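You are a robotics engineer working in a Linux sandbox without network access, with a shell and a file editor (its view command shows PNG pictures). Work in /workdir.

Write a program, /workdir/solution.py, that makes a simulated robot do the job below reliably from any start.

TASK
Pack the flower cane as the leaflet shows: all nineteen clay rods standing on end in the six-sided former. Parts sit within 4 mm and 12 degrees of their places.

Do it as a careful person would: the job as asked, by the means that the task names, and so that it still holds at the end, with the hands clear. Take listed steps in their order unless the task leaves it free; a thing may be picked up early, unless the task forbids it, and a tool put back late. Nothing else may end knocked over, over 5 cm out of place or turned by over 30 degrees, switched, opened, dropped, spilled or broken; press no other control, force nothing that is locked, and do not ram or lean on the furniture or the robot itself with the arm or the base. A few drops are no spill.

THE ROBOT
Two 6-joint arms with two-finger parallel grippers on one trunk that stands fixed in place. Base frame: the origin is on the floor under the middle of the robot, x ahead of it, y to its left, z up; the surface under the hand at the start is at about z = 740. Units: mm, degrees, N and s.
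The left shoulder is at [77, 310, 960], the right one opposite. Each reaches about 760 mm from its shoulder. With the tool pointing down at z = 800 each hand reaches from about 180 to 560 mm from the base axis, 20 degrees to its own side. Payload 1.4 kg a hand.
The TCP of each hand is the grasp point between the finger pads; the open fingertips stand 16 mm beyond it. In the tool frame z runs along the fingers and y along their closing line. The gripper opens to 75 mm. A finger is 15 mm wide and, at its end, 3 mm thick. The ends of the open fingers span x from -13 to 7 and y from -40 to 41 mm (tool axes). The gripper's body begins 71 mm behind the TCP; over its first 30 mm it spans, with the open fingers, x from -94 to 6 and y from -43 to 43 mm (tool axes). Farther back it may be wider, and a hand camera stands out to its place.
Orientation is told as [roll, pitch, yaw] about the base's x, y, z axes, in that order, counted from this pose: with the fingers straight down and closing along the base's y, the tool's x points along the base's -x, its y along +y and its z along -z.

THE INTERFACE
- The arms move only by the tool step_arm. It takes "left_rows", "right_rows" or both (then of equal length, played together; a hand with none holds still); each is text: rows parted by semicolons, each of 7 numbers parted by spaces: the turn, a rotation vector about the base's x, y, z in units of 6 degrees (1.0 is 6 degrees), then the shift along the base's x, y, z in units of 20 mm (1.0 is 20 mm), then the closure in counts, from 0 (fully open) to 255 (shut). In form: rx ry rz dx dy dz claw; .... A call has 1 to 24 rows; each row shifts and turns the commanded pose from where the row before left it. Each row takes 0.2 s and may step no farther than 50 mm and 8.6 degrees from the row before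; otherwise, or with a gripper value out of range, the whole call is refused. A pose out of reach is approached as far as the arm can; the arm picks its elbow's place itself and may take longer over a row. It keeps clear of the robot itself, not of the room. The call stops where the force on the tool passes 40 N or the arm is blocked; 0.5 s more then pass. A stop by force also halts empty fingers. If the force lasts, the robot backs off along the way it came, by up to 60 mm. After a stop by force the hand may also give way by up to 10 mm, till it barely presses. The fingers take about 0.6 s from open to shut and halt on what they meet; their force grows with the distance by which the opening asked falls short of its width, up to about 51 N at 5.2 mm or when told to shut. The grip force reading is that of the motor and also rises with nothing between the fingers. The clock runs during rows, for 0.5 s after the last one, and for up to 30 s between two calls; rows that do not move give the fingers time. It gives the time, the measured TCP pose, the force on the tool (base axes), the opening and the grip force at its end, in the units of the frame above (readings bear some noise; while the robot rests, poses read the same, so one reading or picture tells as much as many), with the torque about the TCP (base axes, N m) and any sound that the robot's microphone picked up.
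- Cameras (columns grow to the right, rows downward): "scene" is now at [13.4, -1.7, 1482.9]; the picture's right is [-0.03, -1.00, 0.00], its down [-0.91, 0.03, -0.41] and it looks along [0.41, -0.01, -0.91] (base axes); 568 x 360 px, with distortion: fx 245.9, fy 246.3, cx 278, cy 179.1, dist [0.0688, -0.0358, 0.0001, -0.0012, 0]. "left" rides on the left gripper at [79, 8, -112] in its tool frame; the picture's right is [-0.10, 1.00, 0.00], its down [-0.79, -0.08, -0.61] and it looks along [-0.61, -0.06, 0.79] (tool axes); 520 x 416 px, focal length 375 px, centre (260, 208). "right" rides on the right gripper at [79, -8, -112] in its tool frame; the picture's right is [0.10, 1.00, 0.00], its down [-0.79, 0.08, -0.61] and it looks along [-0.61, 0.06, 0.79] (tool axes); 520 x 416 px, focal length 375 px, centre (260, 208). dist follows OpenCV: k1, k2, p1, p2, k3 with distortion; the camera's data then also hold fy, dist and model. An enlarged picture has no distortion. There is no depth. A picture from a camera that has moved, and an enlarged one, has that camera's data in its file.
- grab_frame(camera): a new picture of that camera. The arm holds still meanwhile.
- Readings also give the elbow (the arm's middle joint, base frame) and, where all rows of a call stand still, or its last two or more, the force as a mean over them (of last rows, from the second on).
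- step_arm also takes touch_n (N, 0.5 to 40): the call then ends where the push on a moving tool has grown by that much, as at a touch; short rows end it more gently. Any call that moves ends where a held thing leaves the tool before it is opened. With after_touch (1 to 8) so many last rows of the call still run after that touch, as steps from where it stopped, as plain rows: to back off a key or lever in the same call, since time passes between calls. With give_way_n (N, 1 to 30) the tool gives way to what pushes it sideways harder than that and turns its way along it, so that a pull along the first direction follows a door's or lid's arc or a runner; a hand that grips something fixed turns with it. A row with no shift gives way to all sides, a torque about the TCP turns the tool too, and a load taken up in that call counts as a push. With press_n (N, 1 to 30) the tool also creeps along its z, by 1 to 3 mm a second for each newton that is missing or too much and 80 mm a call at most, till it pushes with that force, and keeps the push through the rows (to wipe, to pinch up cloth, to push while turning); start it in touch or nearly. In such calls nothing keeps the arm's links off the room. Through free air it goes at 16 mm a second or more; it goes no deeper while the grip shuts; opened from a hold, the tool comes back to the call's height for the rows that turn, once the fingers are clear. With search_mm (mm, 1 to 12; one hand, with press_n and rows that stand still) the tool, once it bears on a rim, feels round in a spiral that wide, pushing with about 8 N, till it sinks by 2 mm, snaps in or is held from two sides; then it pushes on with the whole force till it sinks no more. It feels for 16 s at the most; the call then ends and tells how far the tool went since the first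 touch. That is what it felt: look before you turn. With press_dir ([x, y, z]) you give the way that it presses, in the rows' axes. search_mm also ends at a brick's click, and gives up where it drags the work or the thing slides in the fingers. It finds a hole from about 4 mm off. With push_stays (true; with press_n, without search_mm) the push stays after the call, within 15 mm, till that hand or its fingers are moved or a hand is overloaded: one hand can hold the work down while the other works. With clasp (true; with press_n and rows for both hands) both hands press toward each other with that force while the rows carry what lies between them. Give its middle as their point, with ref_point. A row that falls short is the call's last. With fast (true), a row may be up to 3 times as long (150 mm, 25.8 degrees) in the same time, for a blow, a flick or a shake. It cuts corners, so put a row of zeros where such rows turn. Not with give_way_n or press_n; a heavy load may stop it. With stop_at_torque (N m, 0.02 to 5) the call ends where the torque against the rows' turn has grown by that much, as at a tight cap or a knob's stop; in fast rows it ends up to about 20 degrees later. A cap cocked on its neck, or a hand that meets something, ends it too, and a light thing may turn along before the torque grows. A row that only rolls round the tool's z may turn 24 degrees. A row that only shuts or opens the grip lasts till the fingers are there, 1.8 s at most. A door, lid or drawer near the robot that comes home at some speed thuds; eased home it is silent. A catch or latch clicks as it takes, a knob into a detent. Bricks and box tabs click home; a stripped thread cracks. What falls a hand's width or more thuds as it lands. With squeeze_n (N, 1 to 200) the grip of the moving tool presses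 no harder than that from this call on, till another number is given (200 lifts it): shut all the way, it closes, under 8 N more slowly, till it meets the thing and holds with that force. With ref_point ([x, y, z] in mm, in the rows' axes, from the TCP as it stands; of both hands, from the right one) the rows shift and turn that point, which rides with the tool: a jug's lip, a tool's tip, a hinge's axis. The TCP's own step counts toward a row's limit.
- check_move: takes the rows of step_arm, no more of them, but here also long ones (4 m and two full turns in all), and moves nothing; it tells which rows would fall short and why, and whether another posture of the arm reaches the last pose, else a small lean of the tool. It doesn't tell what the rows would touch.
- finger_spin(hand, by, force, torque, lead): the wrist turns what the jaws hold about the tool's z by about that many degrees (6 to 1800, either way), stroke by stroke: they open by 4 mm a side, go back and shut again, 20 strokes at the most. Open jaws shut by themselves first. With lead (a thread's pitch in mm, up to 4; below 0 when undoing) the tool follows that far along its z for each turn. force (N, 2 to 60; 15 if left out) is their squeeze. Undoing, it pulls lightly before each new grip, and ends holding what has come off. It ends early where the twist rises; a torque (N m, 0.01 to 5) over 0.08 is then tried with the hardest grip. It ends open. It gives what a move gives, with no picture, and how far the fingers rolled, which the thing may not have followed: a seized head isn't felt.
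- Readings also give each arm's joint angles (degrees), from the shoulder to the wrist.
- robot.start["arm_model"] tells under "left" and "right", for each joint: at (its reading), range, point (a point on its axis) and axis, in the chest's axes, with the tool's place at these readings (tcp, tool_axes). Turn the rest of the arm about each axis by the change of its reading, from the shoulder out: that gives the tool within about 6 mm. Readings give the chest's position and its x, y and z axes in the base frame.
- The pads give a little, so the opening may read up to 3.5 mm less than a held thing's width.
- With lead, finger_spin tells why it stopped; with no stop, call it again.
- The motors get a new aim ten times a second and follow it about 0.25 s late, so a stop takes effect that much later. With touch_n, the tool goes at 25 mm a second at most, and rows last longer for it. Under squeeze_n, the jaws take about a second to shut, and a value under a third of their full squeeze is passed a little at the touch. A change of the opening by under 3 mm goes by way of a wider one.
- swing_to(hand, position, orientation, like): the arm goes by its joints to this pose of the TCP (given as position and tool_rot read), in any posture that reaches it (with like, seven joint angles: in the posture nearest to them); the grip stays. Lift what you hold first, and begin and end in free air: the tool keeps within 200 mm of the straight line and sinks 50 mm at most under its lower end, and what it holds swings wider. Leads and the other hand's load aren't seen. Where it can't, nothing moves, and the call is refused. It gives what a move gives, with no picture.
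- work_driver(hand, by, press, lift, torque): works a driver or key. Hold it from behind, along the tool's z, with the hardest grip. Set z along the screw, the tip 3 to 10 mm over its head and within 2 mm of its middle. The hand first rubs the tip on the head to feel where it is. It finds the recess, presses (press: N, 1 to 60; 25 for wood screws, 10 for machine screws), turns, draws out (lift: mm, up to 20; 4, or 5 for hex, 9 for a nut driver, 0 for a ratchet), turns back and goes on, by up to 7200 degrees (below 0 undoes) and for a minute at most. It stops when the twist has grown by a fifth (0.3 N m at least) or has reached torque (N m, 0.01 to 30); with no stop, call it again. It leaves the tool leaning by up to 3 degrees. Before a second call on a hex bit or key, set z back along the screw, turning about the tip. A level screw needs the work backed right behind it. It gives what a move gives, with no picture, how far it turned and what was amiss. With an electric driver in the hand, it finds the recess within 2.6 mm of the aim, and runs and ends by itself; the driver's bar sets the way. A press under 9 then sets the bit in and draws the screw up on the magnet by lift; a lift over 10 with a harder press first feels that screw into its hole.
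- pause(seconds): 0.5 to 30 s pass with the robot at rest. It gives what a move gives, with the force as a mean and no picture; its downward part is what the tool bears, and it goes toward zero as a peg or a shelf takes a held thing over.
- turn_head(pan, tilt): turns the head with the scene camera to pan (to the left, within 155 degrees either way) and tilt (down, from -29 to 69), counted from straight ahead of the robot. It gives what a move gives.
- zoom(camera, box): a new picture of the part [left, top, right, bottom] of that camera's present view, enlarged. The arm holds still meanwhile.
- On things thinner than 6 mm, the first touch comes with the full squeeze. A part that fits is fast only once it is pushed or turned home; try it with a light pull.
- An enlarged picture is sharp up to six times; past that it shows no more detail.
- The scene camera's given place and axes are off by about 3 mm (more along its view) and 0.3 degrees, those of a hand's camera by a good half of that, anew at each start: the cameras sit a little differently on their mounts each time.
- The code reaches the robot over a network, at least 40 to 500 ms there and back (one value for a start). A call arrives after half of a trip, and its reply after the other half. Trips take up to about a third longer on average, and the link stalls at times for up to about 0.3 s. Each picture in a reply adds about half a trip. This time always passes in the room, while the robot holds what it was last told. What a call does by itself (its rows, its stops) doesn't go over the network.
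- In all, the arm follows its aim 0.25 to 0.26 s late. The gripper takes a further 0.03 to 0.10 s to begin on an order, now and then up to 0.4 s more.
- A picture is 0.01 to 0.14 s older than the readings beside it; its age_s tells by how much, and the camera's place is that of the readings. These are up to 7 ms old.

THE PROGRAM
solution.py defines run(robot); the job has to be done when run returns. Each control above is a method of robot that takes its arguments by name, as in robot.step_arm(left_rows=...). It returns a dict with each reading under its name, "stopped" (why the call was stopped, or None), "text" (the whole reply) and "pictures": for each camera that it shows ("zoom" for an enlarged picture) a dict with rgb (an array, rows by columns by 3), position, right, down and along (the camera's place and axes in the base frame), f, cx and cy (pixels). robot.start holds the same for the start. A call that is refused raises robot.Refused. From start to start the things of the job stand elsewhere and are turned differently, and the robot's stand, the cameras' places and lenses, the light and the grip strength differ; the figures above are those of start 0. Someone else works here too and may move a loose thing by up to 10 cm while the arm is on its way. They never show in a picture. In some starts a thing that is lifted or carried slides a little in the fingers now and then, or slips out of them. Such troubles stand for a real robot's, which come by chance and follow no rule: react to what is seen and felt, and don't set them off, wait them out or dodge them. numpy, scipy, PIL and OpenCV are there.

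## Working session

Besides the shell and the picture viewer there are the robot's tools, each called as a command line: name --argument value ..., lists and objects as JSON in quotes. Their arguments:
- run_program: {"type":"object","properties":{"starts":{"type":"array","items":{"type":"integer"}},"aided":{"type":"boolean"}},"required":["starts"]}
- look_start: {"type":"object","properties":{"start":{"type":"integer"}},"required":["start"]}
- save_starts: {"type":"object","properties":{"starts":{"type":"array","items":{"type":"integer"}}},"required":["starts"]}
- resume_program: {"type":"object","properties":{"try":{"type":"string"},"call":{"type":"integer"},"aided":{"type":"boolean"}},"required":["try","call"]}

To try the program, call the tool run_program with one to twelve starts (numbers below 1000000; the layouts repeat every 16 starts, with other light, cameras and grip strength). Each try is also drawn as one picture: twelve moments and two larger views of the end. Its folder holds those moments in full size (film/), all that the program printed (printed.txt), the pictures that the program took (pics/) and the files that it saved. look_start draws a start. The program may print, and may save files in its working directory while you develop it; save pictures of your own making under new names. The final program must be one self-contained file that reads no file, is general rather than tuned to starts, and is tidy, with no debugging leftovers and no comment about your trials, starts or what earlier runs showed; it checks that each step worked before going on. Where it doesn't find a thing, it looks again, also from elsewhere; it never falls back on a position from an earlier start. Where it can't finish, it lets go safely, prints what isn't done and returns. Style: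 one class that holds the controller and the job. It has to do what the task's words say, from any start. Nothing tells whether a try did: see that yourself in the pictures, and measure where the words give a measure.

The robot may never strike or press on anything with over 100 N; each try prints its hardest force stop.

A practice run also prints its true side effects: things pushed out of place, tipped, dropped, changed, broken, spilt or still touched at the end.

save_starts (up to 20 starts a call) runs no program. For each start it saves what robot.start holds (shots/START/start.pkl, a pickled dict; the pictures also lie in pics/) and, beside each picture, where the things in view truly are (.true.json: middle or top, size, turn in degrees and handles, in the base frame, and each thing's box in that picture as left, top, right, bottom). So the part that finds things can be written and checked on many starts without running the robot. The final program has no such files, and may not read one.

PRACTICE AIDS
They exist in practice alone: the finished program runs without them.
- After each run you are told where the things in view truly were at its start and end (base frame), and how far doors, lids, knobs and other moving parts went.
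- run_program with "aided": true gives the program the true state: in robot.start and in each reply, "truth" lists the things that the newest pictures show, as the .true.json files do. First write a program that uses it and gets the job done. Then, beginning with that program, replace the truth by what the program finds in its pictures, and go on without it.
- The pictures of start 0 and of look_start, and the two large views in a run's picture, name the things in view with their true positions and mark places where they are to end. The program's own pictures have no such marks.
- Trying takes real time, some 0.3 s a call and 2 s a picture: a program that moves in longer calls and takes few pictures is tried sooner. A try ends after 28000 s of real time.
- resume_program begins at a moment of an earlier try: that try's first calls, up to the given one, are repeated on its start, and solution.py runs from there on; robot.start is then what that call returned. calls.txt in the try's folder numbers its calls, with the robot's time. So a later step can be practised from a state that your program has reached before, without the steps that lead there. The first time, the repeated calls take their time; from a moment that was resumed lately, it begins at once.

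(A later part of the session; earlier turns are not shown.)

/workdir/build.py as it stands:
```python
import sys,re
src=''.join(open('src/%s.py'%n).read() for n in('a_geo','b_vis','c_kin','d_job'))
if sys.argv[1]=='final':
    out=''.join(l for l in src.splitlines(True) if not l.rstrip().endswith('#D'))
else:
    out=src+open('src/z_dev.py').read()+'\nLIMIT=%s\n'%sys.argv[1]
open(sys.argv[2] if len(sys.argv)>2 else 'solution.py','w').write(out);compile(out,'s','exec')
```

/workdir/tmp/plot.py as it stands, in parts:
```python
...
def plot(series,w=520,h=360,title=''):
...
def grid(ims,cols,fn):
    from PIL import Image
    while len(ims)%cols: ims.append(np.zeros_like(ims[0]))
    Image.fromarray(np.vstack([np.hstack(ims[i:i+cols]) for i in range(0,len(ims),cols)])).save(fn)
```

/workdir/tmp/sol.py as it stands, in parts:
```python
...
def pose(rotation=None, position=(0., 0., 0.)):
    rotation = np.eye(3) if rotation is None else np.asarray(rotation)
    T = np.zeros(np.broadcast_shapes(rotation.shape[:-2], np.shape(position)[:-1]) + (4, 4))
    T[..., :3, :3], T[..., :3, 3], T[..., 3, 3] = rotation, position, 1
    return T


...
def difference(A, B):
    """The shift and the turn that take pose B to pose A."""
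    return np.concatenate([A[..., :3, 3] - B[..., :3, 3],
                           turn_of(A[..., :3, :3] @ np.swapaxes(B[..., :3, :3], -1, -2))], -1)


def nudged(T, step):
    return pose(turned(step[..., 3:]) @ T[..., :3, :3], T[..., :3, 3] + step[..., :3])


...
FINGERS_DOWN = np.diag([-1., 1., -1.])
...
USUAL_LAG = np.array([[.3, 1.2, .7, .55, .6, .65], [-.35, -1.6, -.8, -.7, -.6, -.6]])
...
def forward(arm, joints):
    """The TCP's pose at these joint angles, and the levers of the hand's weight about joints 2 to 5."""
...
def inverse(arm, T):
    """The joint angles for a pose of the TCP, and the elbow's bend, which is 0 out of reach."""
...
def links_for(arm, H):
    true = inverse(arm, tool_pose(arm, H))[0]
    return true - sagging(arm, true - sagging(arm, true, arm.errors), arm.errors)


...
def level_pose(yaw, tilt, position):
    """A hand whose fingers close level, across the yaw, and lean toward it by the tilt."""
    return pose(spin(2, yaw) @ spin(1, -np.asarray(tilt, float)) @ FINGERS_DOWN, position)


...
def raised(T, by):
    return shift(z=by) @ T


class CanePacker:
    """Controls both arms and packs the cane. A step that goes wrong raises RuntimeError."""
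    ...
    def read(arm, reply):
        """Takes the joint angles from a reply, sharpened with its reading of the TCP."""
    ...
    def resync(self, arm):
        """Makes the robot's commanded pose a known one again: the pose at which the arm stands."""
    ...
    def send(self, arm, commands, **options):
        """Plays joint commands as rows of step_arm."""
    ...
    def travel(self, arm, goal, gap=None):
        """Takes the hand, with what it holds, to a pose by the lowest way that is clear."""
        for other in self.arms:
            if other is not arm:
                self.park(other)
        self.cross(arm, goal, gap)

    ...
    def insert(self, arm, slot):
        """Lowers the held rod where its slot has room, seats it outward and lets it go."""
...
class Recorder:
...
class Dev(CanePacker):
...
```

View /workdir/tmp/m.png

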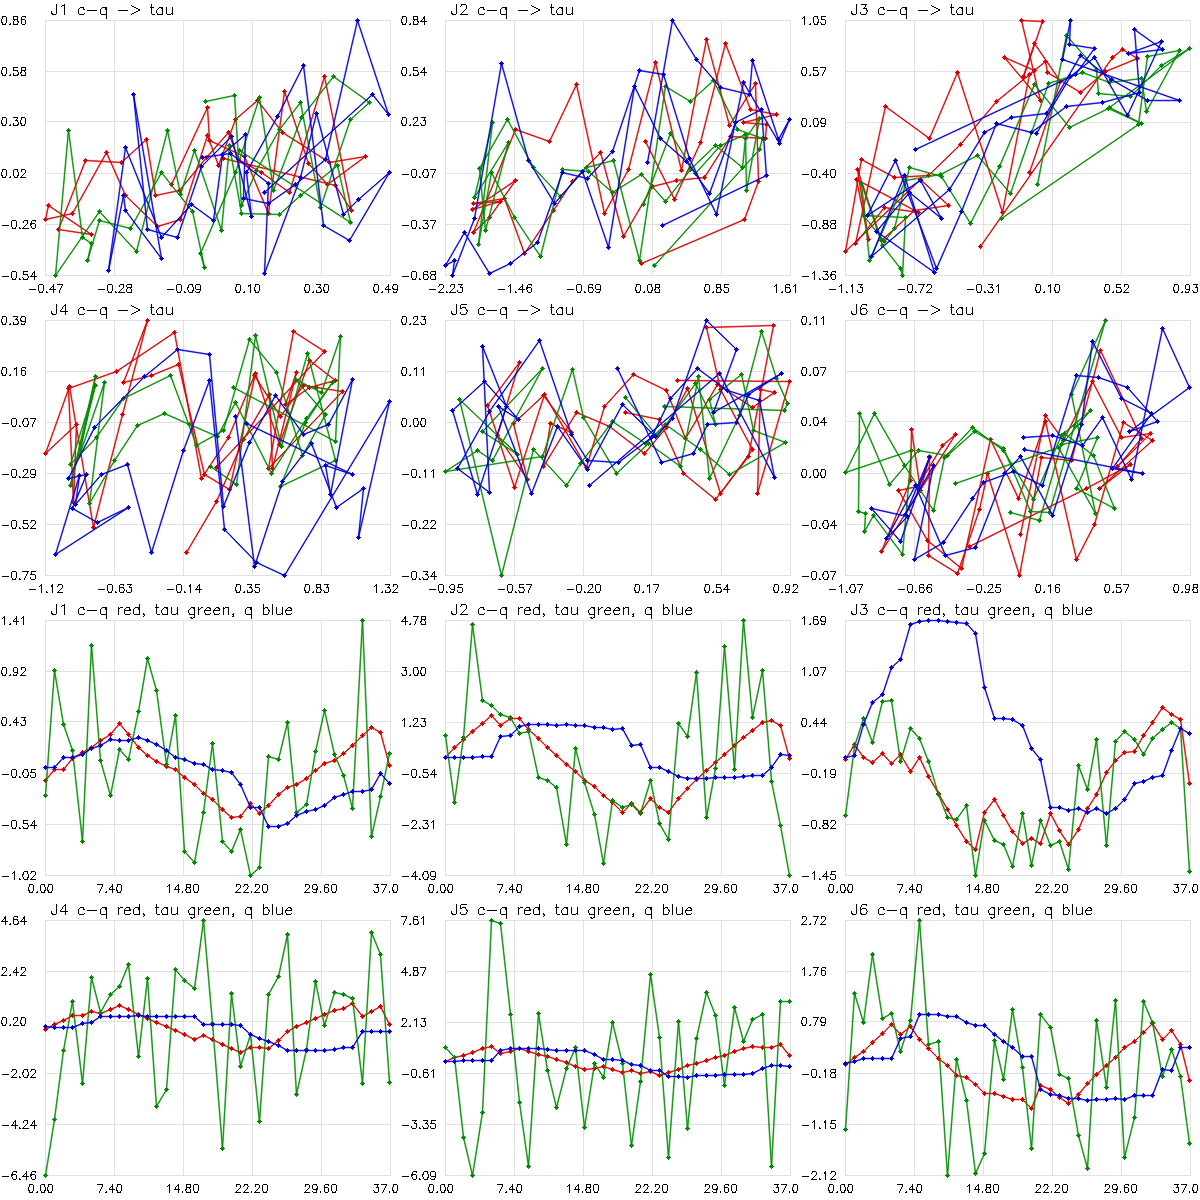

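```bash
cd /workdir && cat > tmp/t_e8.py <<'E'
import pickle,sys,os,numpy as np
exec(open('tmp/sol.py').read())
sys.path.insert(0,'tmp');from plot import *
st,log=pickle.load(open('runs/008_start10/log.pkl','rb'))
arm=Record(side='right',sign=-1,shoulder=np.array([60.,-300,960]))
D={}
for n,k,r in log:
    if r.get('tag'):
        CanePacker.read(arm,r);D.setdefault(r['tag'],[]).append((np.array(r['c']),arm.reading.copy()))
S=[[] for _ in range(6)]
for t,v in D.items():
    c,q=np.array(v).transpose(1,0,2);e=difference(forward(arm,c-(c-q).mean(0))[0],forward(arm,q)[0])
    print(t,len(c),'lag',(c-q).mean(0),'sd',(c-q).std(0),'tcp sd',e.std(0)[:3])
    if t in('fast','mid','slow','lin'):
        for j in range(6):S[j].append((q[:,j],(c-q)[:,j],0))
    if t.startswith('down'): print((c-q).T)
grid([plot(S[j],400,280,'J%d q -> lag'%(j+1)) for j in range(6)],3,'tmp/m.png')
E
python tmp/t_e8.py; head -3 runs/008_start10/printed.txt
```

```text
right t 3.6 cmd [ 400. -200.  930.] err [-10.   -1.8   3. ] [0.1 0.8 1.1] F [-2.6, -0.9, -0.7] gap 75.0 0.1 q [16.6, 17.5, 0.0, 94.1, 59.2, 88.9, -4.3] None []
right t 6.7 cmd [480. -40. 830.] err [0.5 0.4 6.4] [ 0.9 -0.4  0.7] F [-5.0, -3.4, -0.1] gap 24.9 0.0 q [31.6, 57.2, 0.0, 51.7, 60.3, 89.6, 1.0] None []Traceback (most recent call last):
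  File "/workdir/tmp/t_e8.py", line 7, in <module>
    for n,k,r in log:
        ^^^^^
ValueError: too many values to unpack (expected 3)
```

View /workdir/tmp/m.png

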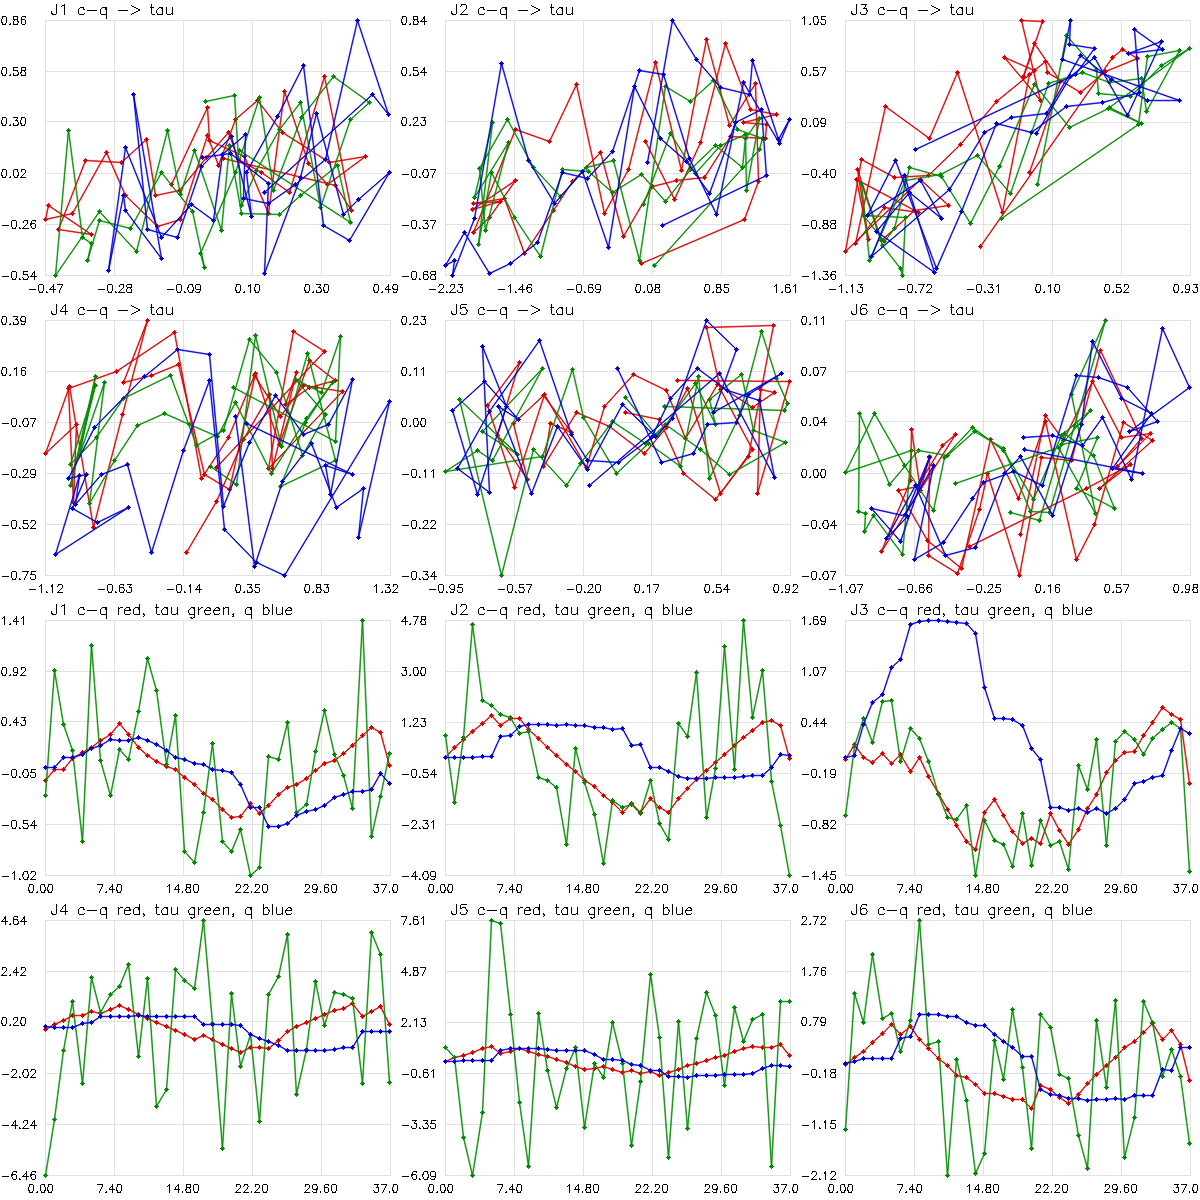

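```bash
cd /workdir && R=$(grep -l "'slow'" runs/*/solution.py | head -1 | xargs dirname); echo $R; sed -i "s#runs/008_start10#$R#; s/for n,k,r in log:/for n,k,r,*_ in log:/" tmp/t_e8.py; python tmp/t_e8.py; grep q0 $R/printed.txt
```

```text
runs/013_start160
fast 10 lag [ 0.13  1.24  0.46 -0.57 -0.54  0.74] sd [0.17 0.22 0.37 0.3  0.16 0.18] tcp sd [0.65 1.24 0.98]
mid 10 lag [ 0.26  1.24  0.73 -0.65 -0.61  0.67] sd [0.03 0.09 0.22 0.21 0.11 0.1 ] tcp sd [0.78 0.5  0.91]
slow 10 lag [ 0.32  1.35  0.68 -0.51 -0.67  0.62] sd [0.06 0.09 0.16 0.21 0.09 0.08] tcp sd [0.61 0.42 0.6 ]
lin 10 lag [ 0.44  1.65  0.16 -0.33 -0.57  0.21] sd [0.06 0.31 0.41 0.29 0.16 0.13] tcp sd [0.88 0.76 1.42]
rest 1 lag [ 0.42  1.83  0.09 -0.8  -0.47  0.1 ] sd [0. 0. 0. 0. 0. 0.] tcp sd [0. 0. 0.]
pre 2 lag [ 0.39  1.8  -0.05 -0.38 -0.36  0.13] sd [0.03 0.08 0.2  0.   0.01 0.05] tcp sd [0.73 0.65 0.36]
down1 8 lag [ 0.33  1.91 -0.09 -0.42 -0.31  0.09] sd [0.03 0.06 0.09 0.06 0.02 0.02] tcp sd [0.39 0.19 0.44]
[[ 0.38  0.37  0.32  0.32  0.33  0.33  0.3   0.29]
 [ 1.79  1.85  1.94  2.    1.88  1.96  1.94  1.94]
 [ 0.    0.08 -0.01 -0.15 -0.2  -0.16 -0.11 -0.16]
 [-0.35 -0.51 -0.5  -0.4  -0.43 -0.4  -0.41 -0.33]
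 [-0.34 -0.34 -0.29 -0.29 -0.3  -0.29 -0.29 -0.31]
 [ 0.07  0.07  0.15  0.1   0.08  0.09  0.11  0.07]]
down3 8 lag [ 0.31  1.78  0.19 -0.55 -0.28  0.02] sd [0.03 0.09 0.14 0.08 0.01 0.04] tcp sd [0.37 0.27 0.46]
[[ 0.34  0.34  0.36  0.32  0.3   0.31  0.28  0.24]
 [ 1.87  1.74  1.77  1.75  1.82  1.56  1.82  1.88]
 [ 0.    0.23  0.22  0.41  0.2   0.35  0.1   0.02]
 [-0.49 -0.62 -0.54 -0.68 -0.54 -0.58 -0.47 -0.44]
 [-0.27 -0.28 -0.31 -0.27 -0.28 -0.3  -0.28 -0.27]
 [ 0.08  0.09 -0.01  0.01 -0.03  0.01 -0.02 -0.  ]]
q0 [ 22.6  44.8  -9.6 -58.7   8.8  19.4] dq [ 0.    0.89  0.84 -1.74  0.    0.  ]
```

```bash
cd /workdir && cat > tmp/t_drift.py <<'E'
import pickle,sys,glob,numpy as np
sys.path.insert(0,'tmp');from plot import *
ims=[]
for run,s in (('015_start175','right'),('015_start175','left')):
    st,calls,moves,snaps=pickle.load(open('runs/'+run+'/log.pkl','rb'))
    M=[m for m in moves if m[0]==s and m[6]]
    d,way,cq,miss,u=(np.array([m[k] for m in M]) for k in(1,2,4,5,7));n=np.arange(len(M))
    for j in range(6):
        mv=abs(d[:,j]-miss[:,j])>.3;big=np.abs(d).max(1)>12
        ims.append(plot([(n[k],cq[k,j],0) for k in((way[:,j]>0)&mv&~big,(way[:,j]<0)&mv&~big,mv&big)],500,260,'%s J%d'%(s,j+1)))
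grid(ims,3,'tmp/m.png')
E
python tmp/t_drift.py
```

```text
(no output)
```

View /workdir/tmp/m.png

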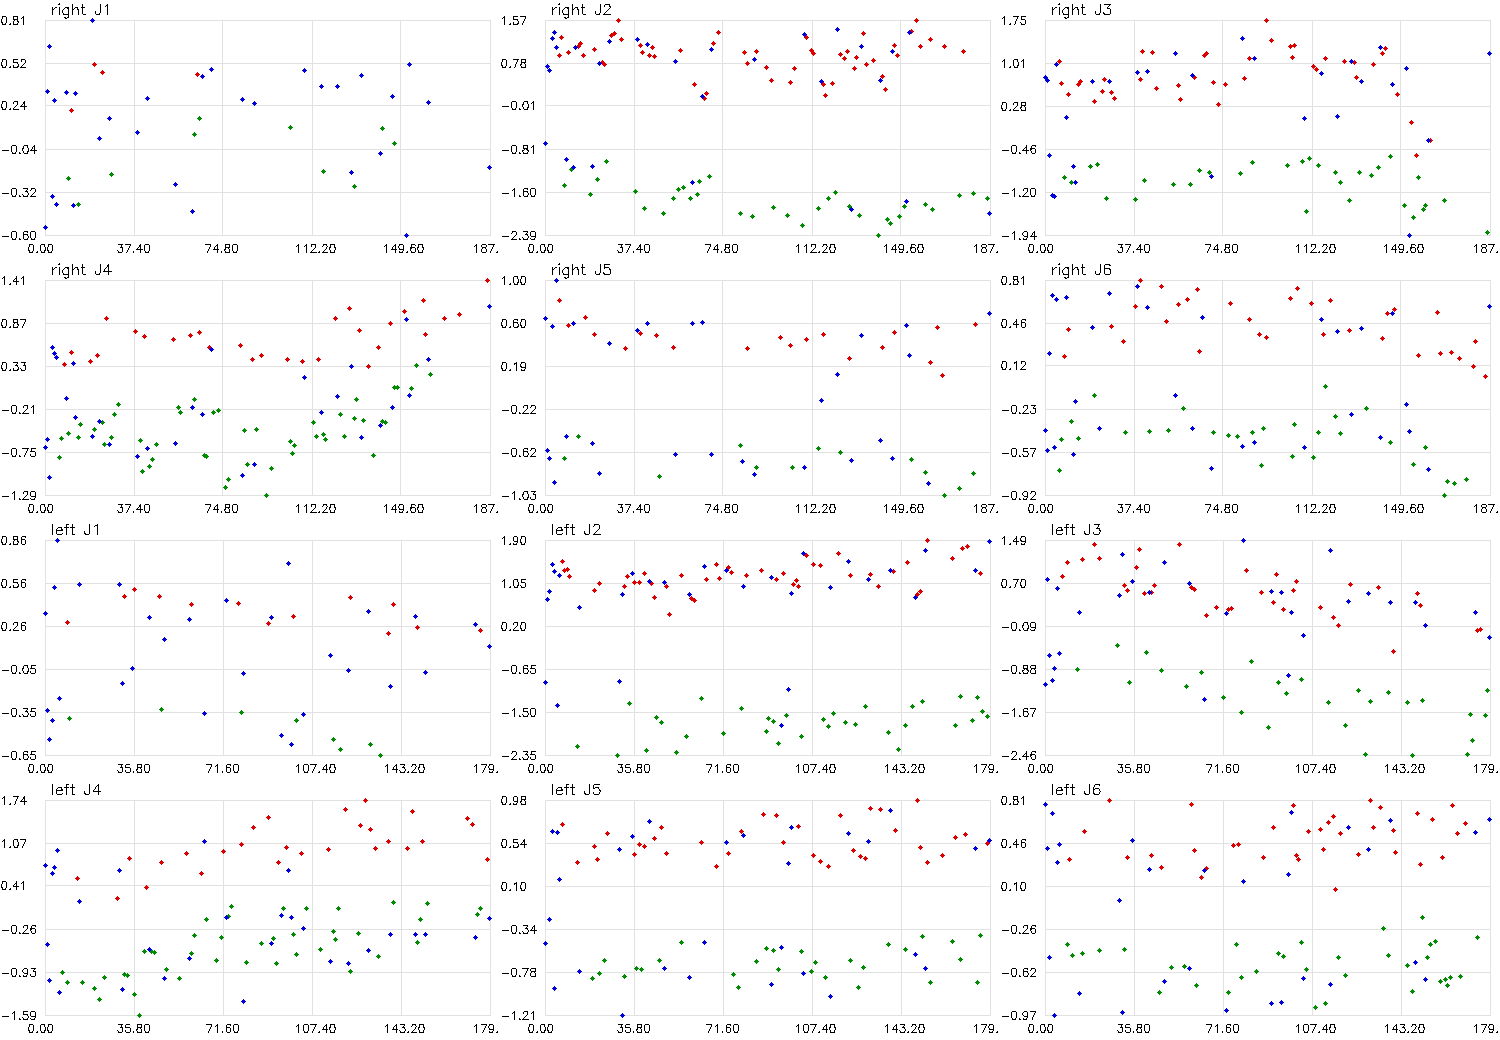

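```bash
cd /workdir && cat > tmp/t_round.py <<'E'
import pickle,sys,os,numpy as np
exec(open('tmp/sol.py').read())
st,calls,moves,snaps=pickle.load(open('runs/015_start175/log.pkl','rb'))
print(calls[313][2]['text']);print(calls[313][2].keys());print(calls[0][2]['text'][:600])
for side,sg in(('right',-1),('left',1)):
  for mode in (5,3,2,1,'f16','euler','callwise'):
    arm=Record(side=side,sign=sg,shoulder=np.array([60.,300*sg,960]));CanePacker.read(arm,st);rec=[]
    for n,k,r in calls:
        if n=='swing_to' and k['hand']==side:
            T=pose(Rotation.from_euler('xyz',k['orientation'],degrees=True).as_matrix()@FINGERS_DOWN,k['position'])
        if n=='step_arm' and side+'_rows' in k:
            rows=np.array([[float(v) for v in x.split()[:6]] for x in k[side+'_rows'].split(';')])
            if isinstance(mode,int): rows=rows.round(mode)
            if mode=='f16': rows=np.float64(np.float16(rows))
            if mode=='callwise': T=nudged(T,np.r_[rows[:,3:].sum(0)*20,rows[:,:3].sum(0)*6])
            else:
              for w in rows:
                T=nudged(T,np.r_[w[3:]*20,w[:3]*6]) if mode!='euler' else pose(Rotation.from_euler('xyz',w[:3]*6,degrees=True).as_matrix()@T[:3,:3],T[:3,3]+w[3:]*20)
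            q0=arm.reading.copy();CanePacker.read(arm,r);rec.append((inverse(arm,T)[0]-arm.reading,arm.reading-q0))
    cq,d=np.array(rec).transpose(1,0,2);ok=(abs(d).max(1)<12)
    print(side,mode,np.array([np.sqrt(np.mean([cq[ok&(s*d[:,j]>.45),j].var() for s in(1,-1)])) for j in range(6)]))
E
python tmp/t_round.py 2>&1 | grep -v Warn
```

```text
time: 615.7
left_position: [170.0, 513.4, 1003.9]
left_tool_rot: [-1.8, 0.4, 41.5]
left_force: [-0.7, 0.4, -0.2]
left_ft_torque: [-0.05, -0.02, -0.03]
left_finger_gap: 21.1
left_grasp_force: 0.2
left_joint angles: [-60.4, 3.1, 0.0, 96.1, 81.8, 88.4, -18.9]
left_elbow: [77.0, 330.1, 1224.0]
right_position: [451.6, -26.0, 809.9]
right_tool_rot: [0.6, 0.4, 141.2]
right_force: [1.3, 0.5, -1.6]
right_ft_torque: [-0.01, 0.01, -0.04]
right_finger_gap: 16.5
right_grasp_force: 7.1
right_joint angles: [40.4, 52.1, 0.0, 68.3, 60.1, 90.5, -100.8]
right_elbow: [233.9, -152.0, 1122.1]
right joints allow a turn about the tool's z of: [220.0, -10.0]
chest position: [-0.1, -0.1, 960.1]
chest axes: [[1.0, 0.0, 0.0], [0.0, 1.0, 0.0], [0.0, 0.0, 1.0]]
head pan, tilt: [0.1, 57.0]
dict_keys(['stopped', 'text', 'time', 'left_position', 'left_tool_rot', 'left_force', 'left_ft_torque', 'left_finger_gap', 'left_grasp_force', 'left_joint angles', 'left_elbow', 'right_position', 'right_tool_rot', 'right_force', 'right_ft_torque', 'right_finger_gap', 'right_grasp_force', 'right_joint angles', 'right_elbow', "right joints allow a turn about the tool's z of", 'chest position', 'chest axes', 'head pan, tilt', 'truth', 'pictures'])
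time: 1.4
left_position: [254.6, 474.0, 957.3]
left_tool_rot: [0.2, 0.3, 0.4]
left_force: [0.2, 0.2, -0.2]
left_ft_torque: [0.02, 0.01, -0.01]
left_finger_gap: 75.0
left_grasp_force: 0.0
left_joint angles: [-36.0, 5.5, 0.0, 104.1, 70.6, 90.3, -35.5]
left_elbow: [97.1, 326.0, 1222.9]
right_position: [271.6, -450.6, 1008.0]
right_tool_rot: [-0.6, 0.2, -0.4]
right_force: [0.6, 0.7, 0.1]
right_ft_torque: [-0.01, 0.01, 0.02]
right_finger_gap: 75.0
right_grasp_force: 0.0
right_joint angles: [-30.2, 5.5, 0.0, 92.5, 81.9, 90.7, -29.7]
right_elbow: [99.1, -323.1, 1223.1]
chest position: [-0.1, -0.1, 96
right 5 [0.18 0.32 0.41 0.34 0.16 0.23]
right 3 [0.18 0.33 0.4  0.34 0.19 0.27]
right 2 [0.53 0.63 1.2  1.07 0.59 0.64]
right 1 [ 5.11  9.82 15.88  8.64  4.45  5.67]
right f16 [0.18 0.32 0.41 0.34 0.16 0.22]
right euler [0.28 0.68 1.02 1.09 0.89 0.38]
right callwise [1.37 4.78 8.33 7.96 2.67 1.2 ]
left 5 [0.12 0.34 0.56 0.41 0.21 0.21]
left 3 [0.11 0.34 0.56 0.42 0.2  0.21]
left 2 [0.28 0.64 1.12 0.78 0.47 0.48]
left 1 [ 3.6   9.32 17.85 12.86  6.08  3.05]
left f16 [0.12 0.34 0.55 0.4  0.21 0.21]
left euler [1.16 4.36 8.17 8.29 2.65 1.09]
left callwise [ 3.42  8.19 14.88 15.95  7.87  3.49]
```

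```bash
cd /workdir && cat >> tmp/t_e8.py <<'E'
for t in ('fast','mid','slow','lin','rest','pre'):
    c,q=np.array(D[t]).transpose(1,0,2);print(t);print((c-q).T)
E
python tmp/t_e8.py | sed -n '21,$p'; sed -n 1,80p dev/xlib.py | grep -n "def move" -A22
```

```text
fast
[[-0.04  0.01  0.13 -0.03  0.17  0.44  0.44  0.1   0.    0.08]
 [ 1.53  0.99  1.67  1.12  1.3   1.13  1.39  0.93  1.17  1.19]
 [ 0.12  0.7  -0.    0.98  0.49  0.37 -0.06  0.93  0.82  0.23]
 [-0.44 -0.47 -0.47 -1.06 -0.56 -0.33 -0.2  -0.92 -0.99 -0.23]
 [-0.34 -0.49 -0.51 -0.48 -0.56 -0.81 -0.77 -0.68 -0.46 -0.31]
 [ 0.87  0.99  0.62  0.76  0.73  0.37  0.56  0.7   1.01  0.8 ]]
mid
[[ 0.28  0.24  0.28  0.23  0.29  0.24  0.24  0.28  0.31  0.19]
 [ 1.28  1.37  1.23  1.13  1.38  1.12  1.17  1.16  1.35  1.23]
 [ 0.66  0.3   0.46  0.75  0.57  1.01  0.88  0.75  0.95  0.98]
 [-0.5  -0.61 -0.28 -0.76 -0.37 -0.66 -0.83 -0.62 -0.88 -0.97]
 [-0.8  -0.63 -0.66 -0.38 -0.48 -0.72 -0.58 -0.64 -0.67 -0.59]
 [ 0.63  0.66  0.62  0.53  0.73  0.64  0.69  0.56  0.79  0.88]]
slow
[[ 0.29  0.31  0.19  0.35  0.35  0.38  0.34  0.24  0.36  0.4 ]
 [ 1.33  1.24  1.45  1.41  1.44  1.43  1.18  1.38  1.26  1.34]
 [ 0.94  0.9   0.52  0.59  0.55  0.58  0.7   0.46  0.88  0.64]
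 [-0.91 -0.82 -0.43 -0.39 -0.41 -0.34 -0.7  -0.22 -0.49 -0.43]
 [-0.72 -0.79 -0.52 -0.6  -0.67 -0.68 -0.83 -0.67 -0.65 -0.57]
 [ 0.55  0.74  0.55  0.59  0.64  0.71  0.58  0.5   0.68  0.71]]
lin
[[ 0.44  0.38  0.55  0.49  0.3   0.47  0.46  0.43  0.4   0.44]
 [ 1.11  1.41  1.43  1.39  1.58  1.84  1.69  2.13  2.04  1.85]
 [ 1.16  0.13  0.16  0.44  0.05  0.22 -0.26 -0.41 -0.07  0.13]
 [-0.77 -0.01 -0.26 -0.55 -0.18 -0.35  0.02  0.06 -0.45 -0.78]
 [-0.73 -0.67 -0.9  -0.7  -0.41 -0.52 -0.5  -0.44 -0.37 -0.47]
 [ 0.55  0.24  0.08  0.29  0.21  0.12  0.16  0.12  0.15  0.14]]
rest
[[ 0.42]
 [ 1.83]
 [ 0.09]
 [-0.8 ]
 [-0.47]
 [ 0.1 ]]
pre
[[ 0.36  0.42]
 [ 1.72  1.88]
 [ 0.15 -0.24]
 [-0.38 -0.38]
 [-0.37 -0.36]
 [ 0.18  0.08]]
16:    def move(s,h,p,R=None,claw=None,step=40,ang=8,hold=0,**k):
17-        p0,Ra=s.cmd[h]; p=np.array(p,float)
18-        if R is None: R=Ra
19-        if claw is not None: s.claw[h]=claw
20-        rv=np.degrees(Ro.from_matrix(R@Ra.T).as_rotvec()); d=p-p0
21-        n=max(1,math.ceil(np.linalg.norm(d)/step),math.ceil(np.linalg.norm(rv)/ang))
22-        rows=[' '.join('%.5f'%v for v in [*(rv/n/6),*(d/n/20)])+' %d'%s.claw[h]]*n+['0 0 0 0 0 0 %d'%s.claw[h]]*hold
23-        s.cmd[h]=(p,R)
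24-        for i in range(0,len(rows),24):
25-            r=s.call('step_arm',**{h+'_rows':';'.join(rows[i:i+24])},**k)
26-        q,Q=s.pose(h)
27-        if r['stopped']: print(h,'t',r['time'],'cmd',p.round(1),'err',(q-p).round(1),np.degrees(Ro.from_matrix(Q@R.T).as_rotvec()).round(1),'F',r[h+'_force'],'gap',r[h+'_finger_gap'],r[h+'_grasp_force'],'q',r[h+'_joint angles'],r['stopped'],list(r.get('pictures',{})))
28-        return r
29-    def grab(s,c): return s.call('grab_frame',camera=c)['pictures'][c]
30-    def zoom(s,c,b): return s.call('zoom',camera=c,box=[int(v) for v in b])['pictures']['zoom']
31-    def save(s): pickle.dump((s.robot.start,s.log),open('log.pkl','wb'))
32-def proj(p,P):
33-    d=np.array(P,float)-p['position']; z=d@p['along']
34-    return np.stack([p['cx']+p['f']*(d@p['right'])/z,p['cy']+p.get('fy',p['f'])*(d@p['down'])/z],-1)
```

```bash
cd /workdir && cat > tmp/t_aim.py <<'E'
import pickle,sys,os,numpy as np
exec(open('tmp/sol.py').read())
sys.path.insert(0,'tmp');from plot import *
ims=[]
for run in ('016_start175','016_start162','016_start170'):
    out,arm,F=pickle.load(open('runs/'+run+'/hyst.pkl','rb'));arm=Record(**arm)
    c=np.array([o[1] for o in out]);q=np.array([o[2] for o in out]);n=np.arange(len(c));T=forward(arm,c)[0]
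    ims.append(plot([(n[38:],q[38:,0]-q[38:,0].mean()),(n[38:],.02*(T[38:,0,3]-T[0,0,3]))],1500,260,run+' J1 reading (red), cmd x/50'))
    y=q[38:,0]-q[38:,0].mean();print([round(float(np.corrcoef(y[:-k],y[k:])[0,1]),2) for k in(1,2,3,5,8,12)])
grid(ims,1,'tmp/m.png')
st,log=pickle.load(open('runs/013_start160/log.pkl','rb'))
arm=Record(side='right',sign=-1,shoulder=np.array([60.,-300,960]));prev=None
for n,k,r,*_ in log:
    if r.get('tag') in('fast','mid','slow','lin'):
        CanePacker.read(arm,r);c=np.array(r['c']);C=forward(arm,c)[0]
        print(r['tag'],r['time'],C[:3,3],difference(forward(arm,arm.reading+[.3,1.3,.68,-.58,-.62,.66])[0],C))
E
python tmp/t_aim.py
```

```text
[0.57, 0.37, 0.42, 0.32, 0.3, 0.28]
[0.38, 0.16, 0.07, 0.01, 0.02, -0.02]
[0.58, 0.36, 0.36, 0.22, 0.02, -0.0]
fast 15.9 [509.28 -99.67 800.61] [-2.93  1.21 -0.76 -0.26  0.13  0.04]
fast 18.3 [510.69 -96.32 800.33] [-1.32  2.04 -2.39 -0.09  0.2  -0.05]
fast 20.7 [ 514.76 -102.98  803.3 ] [-2.81  0.02 -0.23 -0.19  0.14  0.16]
fast 23.1 [508.16 -99.59 798.86] [-1.7   1.95 -0.43 -0.24  0.3   0.19]
fast 25.5 [511.29 -96.91 802.08] [-1.42  0.52 -0.96 -0.1   0.16  0.04]
fast 27.9 [ 510.78 -101.1   801.68] [-0.74 -1.22 -2.64 -0.    0.19  0.2 ]
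fast 30.3 [ 508.8  -102.49  800.11] [-2.03 -1.78 -2.5  -0.01  0.28  0.  ]
fast 32.7 [508.16 -96.04 799.35] [-1.67  1.33 -2.14 -0.12  0.45  0.18]
fast 35.1 [508.4  -95.77 798.28] [-2.19  1.58 -0.77 -0.2   0.4  -0.09]
fast 37.5 [ 509.95 -103.    799.63] [-1.94  0.35 -2.89 -0.31  0.13 -0.02]
mid 40.4 [ 509.17 -100.23  801.56] [-0.13  0.72 -0.18  0.16  0.02  0.12]
mid 43.6 [509.15 -95.92 798.15] [-2.27 -0.38 -1.32 -0.13  0.32  0.06]
mid 46.9 [508.69 -98.09 800.47] [-0.34  0.14 -1.41  0.02 -0.01  0.07]
mid 50.1 [509.06 -99.54 796.93] [-0.68 -0.54 -1.3  -0.36  0.15  0.09]
mid 53.3 [ 509.19 -103.41  798.85] [ 0.53 -0.12  0.28 -0.03 -0.2  -0.11]
mid 56.5 [510.68 -99.55 798.62] [ 0.77  1.14  0.12  0.11 -0.04  0.11]
mid 59.8 [513.46 -97.11 804.38] [-0.38  0.27 -0.3  -0.1   0.16  0.01]
mid 63.0 [511.24 -99.71 802.57] [-0.14  0.1  -0.82 -0.05  0.08  0.12]
mid 66.3 [ 512.53 -103.46  801.05] [ 0.33  0.28  1.47  0.08  0.04 -0.12]
mid 69.5 [507.22 -98.3  800.86] [-0.48  0.87  0.58 -0.03  0.19 -0.1 ]
slow 73.9 [510.05 -97.26 799.64] [0.16 0.36 1.23 0.03 0.04 0.15]
slow 77.9 [ 513.26 -101.99  801.53] [-0.04  0.44  0.39  0.13  0.15 -0.02]
slow 82.0 [507.67 -98.44 798.29] [-0.13  0.58  0.53 -0.06 -0.19  0.18]
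slow 86.0 [ 510.4  -104.29  798.14] [ 0.8  -0.29  0.67  0.04 -0.23  0.01]
slow 90.0 [513.11 -97.94 804.26] [ 0.38 -0.17  0.63  0.1  -0.14 -0.01]
slow 94.0 [511.73 -98.83 802.15] [ 0.9  -0.11  0.85  0.17 -0.22 -0.1 ]
slow 98.0 [513.6  -96.47 803.42] [-0.77 -0.07 -1.04  0.06  0.26  0.11]
slow 102.0 [ 508.02 -100.88  799.44] [ 0.23  0.65 -0.04  0.08 -0.23  0.22]
slow 106.0 [506.3  -96.26 798.  ] [ 1.54  0.21  0.78  0.14 -0.22 -0.07]
slow 110.0 [511.21 -98.7  803.  ] [ 0.81 -0.73  0.22  0.03 -0.13 -0.17]
lin 114.2 [510.47 -99.89 802.59] [ 1.82 -0.27  0.6   0.1  -0.08  0.  ]
lin 118.4 [ 509.97 -101.57  797.91] [-0.12 -0.98 -1.3  -0.03 -0.21  0.32]
lin 122.6 [508.27 -98.27 801.21] [-0.42 -2.1  -1.17  0.05  0.01  0.38]
lin 126.8 [ 512.19 -100.76  800.85] [-0.19 -1.93 -0.38 -0.09  0.04  0.18]
lin 131.1 [511.02 -97.49 802.22] [-0.69 -1.32 -0.41 -0.29 -0.25  0.34]
lin 135.2 [509.13 -99.49 797.23] [ 0.75 -2.01  2.36 -0.12 -0.46  0.29]
lin 139.5 [508.44 -99.52 802.72] [-0.86 -2.57 -0.84 -0.21 -0.23  0.26]
lin 143.7 [ 509.27 -100.17  800.12] [-0.44 -2.4   2.01 -0.16 -0.56  0.3 ]
lin 147.9 [513.35 -98.21 804.49] [-0.83 -2.49  2.46 -0.32 -0.34  0.27]
lin 152.1 [ 516.01 -101.81  805.93] [-1.48 -2.79  1.63 -0.36 -0.01  0.28]
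```

View /workdir/tmp/m.png

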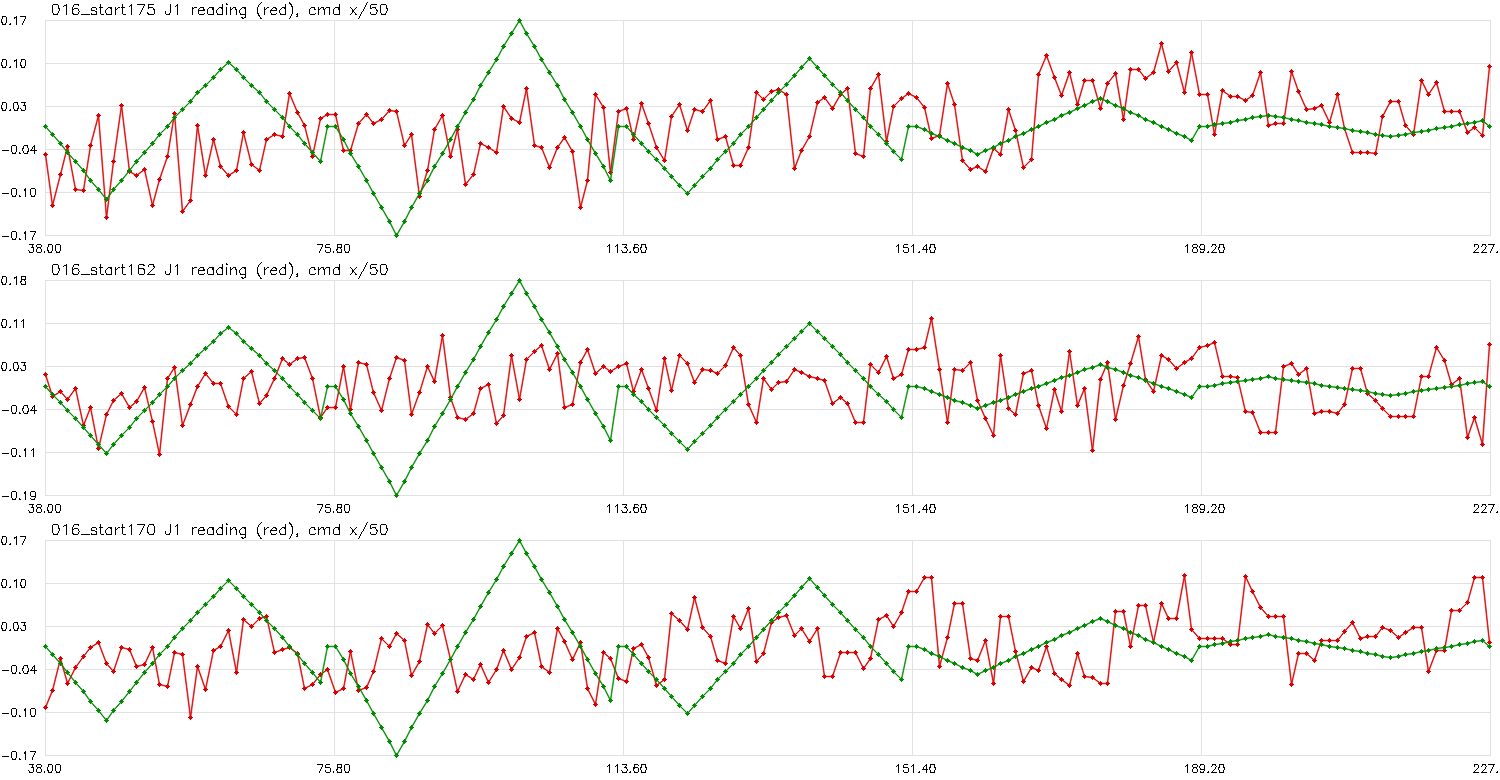

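```bash
cd /workdir && cat > dev/x2.py <<'E'

def run(robot):
    rec = Recorder(robot); job = Dev(rec); job.snaps = []; job.snapshot = lambda: 0; job.draw = lambda *a: 0; job.log = lambda *a: 0
    for arm in job.arms: job.resync(arm)
    arm = job.arms[1]
    H = level_pose(50, 25, (480, -60, 850)); job.travel(arm, H, 20); out = []
    def swing(c):
        T = forward(arm, c)[0]
        r = rec.swing_to(hand='right', position=T[:3, 3].tolist(), orientation=Rotation.from_matrix(T[:3, :3] @ FINGERS_DOWN).as_euler('xyz', degrees=True).tolist())
        job.read(arm, r); arm.command = c.copy(); job.time = r['time']
    def note(tag): out.append((tag, arm.command.copy(), arm.reading.copy(), job.time))
    q0 = links_for(arm, H); dq = links_for(arm, raised(H, -10)) - q0; s = np.where(dq >= 0, 1., -1); s[0] = 1; s[4] = -1; s[5] = 1
    band = np.where(s > 0, USUAL_LAG[0], -USUAL_LAG[1]); back = np.maximum(np.abs(dq) * 1.5, [.8, 1.2, 1, 1.2, 1.2, 1.2]); rng = np.random.default_rng(0)
    for tag in ('swing', 'slow', 'slowsync', 'long'):
        for i in range(12):
            q = q0 + rng.normal(size=6) * .25
            a, m, e = q - s * (back + band), q - s * back + s * band, q + s * band
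            if tag == 'swing': swing(a); swing(e)
            else:
                if tag == 'slow': job.send(arm, [(a + e) / 2, a, a, a])
                else: swing(a)
                prof = [.2, .4, .55, .7, .8, .88, .94, .98, 1, 1, 1] if tag != 'long' else [.33, .67, 1] + [1] * 10
                job.send(arm, [m] + [m + (e - m) * t for t in prof])
            note(tag)
    for tag in ('sw', 'st'):
      for j, amp in ((3, 1.5), (2, 1.7)):
        swing(q0)
        for v in np.r_[np.linspace(0, 1, 9), np.linspace(1, -1, 17)[1:], np.linspace(-1, 1, 17)[1:]]:
            c = q0.copy(); c[j] += v * amp
            swing(c) if tag == 'sw' else job.send(arm, [c] * 5)
            note(tag + str(j))
    pickle.dump((out, vars(arm)), open('hyst.pkl', 'wb'))
    print(rec.calls[-90][2]['text'][-200:])
E
python build.py 19 && cat dev/x2.py >> solution.py
cat > tmp/t_x2.py <<'E'
import pickle,sys,os,numpy as np
exec(open('tmp/sol.py').read())
sys.path.insert(0,'tmp');from plot import *
ims=[]
for run in sys.argv[1:]:
    out,arm=pickle.load(open(run+'/hyst.pkl','rb'));arm=Record(**arm);D={}
    for t,c,q,tm in out:D.setdefault(t,[]).append((c,q,np.full(6,tm)))
    for t,v in D.items():
        c,q,tm=np.array(v).transpose(1,0,2)
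        if t[-1] in '23':
            j=int(t[-1]);ims.append(plot([(c[:,j]-c[0,j],q[:,j]-c[0,j]),(c[:,j]-c[0,j],q[:,0]-c[0,0])],380,280,t));print(t,'J1 sd',q[:,0].std().round(3),'dt',np.diff(tm[:,0]).mean().round(1));continue
        e=difference(forward(arm,c-(c-q).mean(0))[0],forward(arm,q)[0])
        print('%8s'%t,'lag',(c-q).mean(0),'sd',(c-q).std(0),'tcp sd',e.std(0)[:3],'dt',np.diff(tm[:,0]).mean().round(1))
grid(ims,4,'tmp/m.png')
E
```

```text
(no output)
```

run_program --starts '[175,162]'

```text
start 175: the program ran to its end; ended at 383 s after 268 calls; force stops 0; side effects: none; picture: runs/017_start175/film.png
truly, at the start (base frame, mm): petal rod middle [452.0, 110.0, 763.0], turned -75.0 degrees; petal rod middle [430.0, 163.0, 763.0], turned -78.0 degrees; petal rod middle [407.0, 215.0, 763.0], turned -77.0 degrees; petal rod middle [521.0, 140.0, 763.0], turned -57.0 degrees; petal rod middle [499.0, 192.0, 763.0], turned -74.0 degrees; petal rod middle [476.0, 245.0, 763.0], turned -70.0 degrees; leaf rod middle [384.0, 269.0, 763.0], turned -78.0 degrees; leaf rod middle [453.0, 299.0, 763.0], turned -69.0 degrees; leaf rod middle [360.0, 323.0, 763.0], turned -78.0 degrees; leaf rod middle [430.0, -354.0, 763.0], turned -80.0 degrees; leaf rod middle [505.0, -354.0, 763.0], turned -91.0 degrees; leaf rod middle [337.0, -471.0, 757.0], turned -81.0 degrees; filler rod middle [428.0, -181.0, 763.0], turned -101.0 degrees; filler rod middle [429.0, -238.0, 763.0], turned -84.0 degrees; filler rod middle [429.0, -295.0, 763.0], turned -97.0 degrees; filler rod middle [508.0, -181.0, 763.0], turned -93.0 degrees
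truly, at the end (base frame, mm): petal rod middle [452.0, 110.0, 763.0], turned -75.0 degrees; petal rod middle [430.0, 163.0, 763.0], turned -78.0 degrees; petal rod middle [407.0, 215.0, 763.0], turned -77.0 degrees; petal rod middle [521.0, 140.0, 763.0], turned -57.0 degrees; petal rod middle [499.0, 192.0, 763.0], turned -74.0 degrees; petal rod middle [476.0, 245.0, 763.0], turned -70.0 degrees; leaf rod middle [384.0, 269.0, 763.0], turned -78.0 degrees; leaf rod middle [453.0, 299.0, 763.0], turned -69.0 degrees; leaf rod middle [360.0, 323.0, 763.0], turned -78.0 degrees; leaf rod middle [430.0, -354.0, 763.0], turned -80.0 degrees; leaf rod middle [505.0, -354.0, 763.0], turned -91.0 degrees; filler rod middle [428.0, -181.0, 763.0], turned -101.0 degrees; filler rod middle [429.0, -238.0, 763.0], turned -84.0 degrees; filler rod middle [429.0, -295.0, 763.0], turned -97.0 degrees; filler rod middle [508.0, -181.0, 763.0], turned -93.0 degrees; filler rod middle [509.0, -238.0, 763.0], turned -90.0 degrees
7.1, 0.0, 83.0, 36.8, 81.2, -19.9]
right_elbow: [218.1, -215.9, 1170.9]
chest position: [-0.1, -0.1, 960.1]
chest axes: [[1.0, 0.0, 0.0], [0.0, 1.0, 0.0], [0.0, 0.0, 1.0]]
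head pan, tilt: [-2.4, 62.1]

start 162: the program ran to its end; ended at 434 s after 268 calls; force stops 0; side effects: none; picture: runs/017_start162/film.png
truly, at the start (base frame, mm): petal rod middle [361.0, 76.0, 763.0], turned -124.0 degrees; petal rod middle [386.0, 127.0, 763.0], turned -127.0 degrees; petal rod middle [410.0, 179.0, 763.0], turned -126.0 degrees; petal rod middle [429.0, 44.0, 763.0], turned -106.0 degrees; petal rod middle [453.0, 95.0, 763.0], turned -123.0 degrees; petal rod middle [478.0, 147.0, 763.0], turned -118.0 degrees; leaf rod middle [435.0, 232.0, 763.0], turned -126.0 degrees; leaf rod middle [503.0, 200.0, 763.0], turned -118.0 degrees; leaf rod middle [460.0, 285.0, 763.0], turned -127.0 degrees; leaf rod middle [334.0, -375.0, 763.0], turned -53.0 degrees; leaf rod middle [400.0, -341.0, 763.0], turned -64.0 degrees; leaf rod middle [361.0, -428.0, 763.0], turned -76.0 degrees; filler rod middle [242.0, -229.0, 763.0], turned -27.0 degrees; filler rod middle [280.0, -272.0, 763.0], turned -57.0 degrees; filler rod middle [307.0, -323.0, 763.0], turned -70.0 degrees; filler rod middle [325.0, -185.0, 763.0], turned -66.0 degrees
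truly, at the end (base frame, mm): petal rod middle [361.0, 76.0, 763.0], turned -124.0 degrees; petal rod middle [386.0, 127.0, 763.0], turned -127.0 degrees; petal rod middle [410.0, 179.0, 763.0], turned -126.0 degrees; petal rod middle [429.0, 44.0, 763.0], turned -106.0 degrees; petal rod middle [453.0, 95.0, 763.0], turned -123.0 degrees; petal rod middle [478.0, 147.0, 763.0], turned -118.0 degrees; leaf rod middle [435.0, 232.0, 763.0], turned -126.0 degrees; leaf rod middle [503.0, 200.0, 763.0], turned -118.0 degrees; leaf rod middle [460.0, 285.0, 763.0], turned -127.0 degrees; leaf rod middle [334.0, -375.0, 763.0], turned -53.0 degrees; leaf rod middle [400.0, -341.0, 763.0], turned -64.0 degrees; filler rod middle [242.0, -229.0, 763.0], turned -27.0 degrees; filler rod middle [280.0, -272.0, 763.0], turned -57.0 degrees; filler rod middle [307.0, -323.0, 763.0], turned -70.0 degrees; filler rod middle [325.0, -185.0, 763.0], turned -66.0 degrees; filler rod middle [352.0, -235.0, 763.0], turned -63.0 degrees
6.9, 0.0, 83.1, 36.7, 81.1, -19.8]
right_elbow: [217.1, -216.1, 1170.9]
chest position: [-0.1, -0.1, 959.9]
chest axes: [[1.0, 0.0, 0.0], [0.0, 1.0, 0.0], [0.0, 0.0, 1.0]]
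head pan, tilt: [-8.7, 62.9]
```

```bash
cd /workdir && python tmp/t_x2.py runs/017_start175 runs/017_start162
```

```text
   swing lag [ 0.49  1.48  1.02 -1.35 -0.87  0.93] sd [0.07 0.12 0.26 0.13 0.12 0.1 ] tcp sd [0.7  0.43 0.63] dt 1.7
    slow lag [ 0.41  1.14  0.69 -0.79 -0.7   0.48] sd [0.06 0.12 0.3  0.25 0.09 0.09] tcp sd [0.71 0.47 1.  ] dt 4.4
slowsync lag [ 0.39  1.11  0.82 -0.83 -0.63  0.48] sd [0.1  0.15 0.28 0.25 0.13 0.12] tcp sd [0.67 0.65 0.8 ] dt 3.9
    long lag [ 0.35  1.12  0.83 -0.82 -0.57  0.52] sd [0.07 0.19 0.29 0.2  0.08 0.14] tcp sd [0.66 0.63 0.76] dt 4.3
sw3 J1 sd 0.038 dt 0.8
sw2 J1 sd 0.035 dt 0.8
st3 J1 sd 0.049 dt 1.6
st2 J1 sd 0.038 dt 1.6
   swing lag [ 0.48  1.51  1.05 -1.51 -0.91  1.06] sd [0.05 0.11 0.31 0.19 0.09 0.08] tcp sd [0.72 0.4  0.83] dt 2.1
    slow lag [ 0.37  1.28  0.63 -0.84 -0.63  0.54] sd [0.08 0.11 0.11 0.17 0.15 0.11] tcp sd [0.55 0.59 0.82] dt 4.8
slowsync lag [ 0.38  1.2   0.75 -0.83 -0.68  0.55] sd [0.05 0.1  0.18 0.2  0.11 0.12] tcp sd [0.43 0.35 0.69] dt 4.3
    long lag [ 0.3   1.17  0.81 -0.93 -0.52  0.62] sd [0.04 0.1  0.17 0.16 0.06 0.1 ] tcp sd [0.51 0.38 0.65] dt 4.7
sw3 J1 sd 0.035 dt 1.0
sw2 J1 sd 0.041 dt 1.0
st3 J1 sd 0.04 dt 1.8
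st2 J1 sd 0.043 dt 1.8
```

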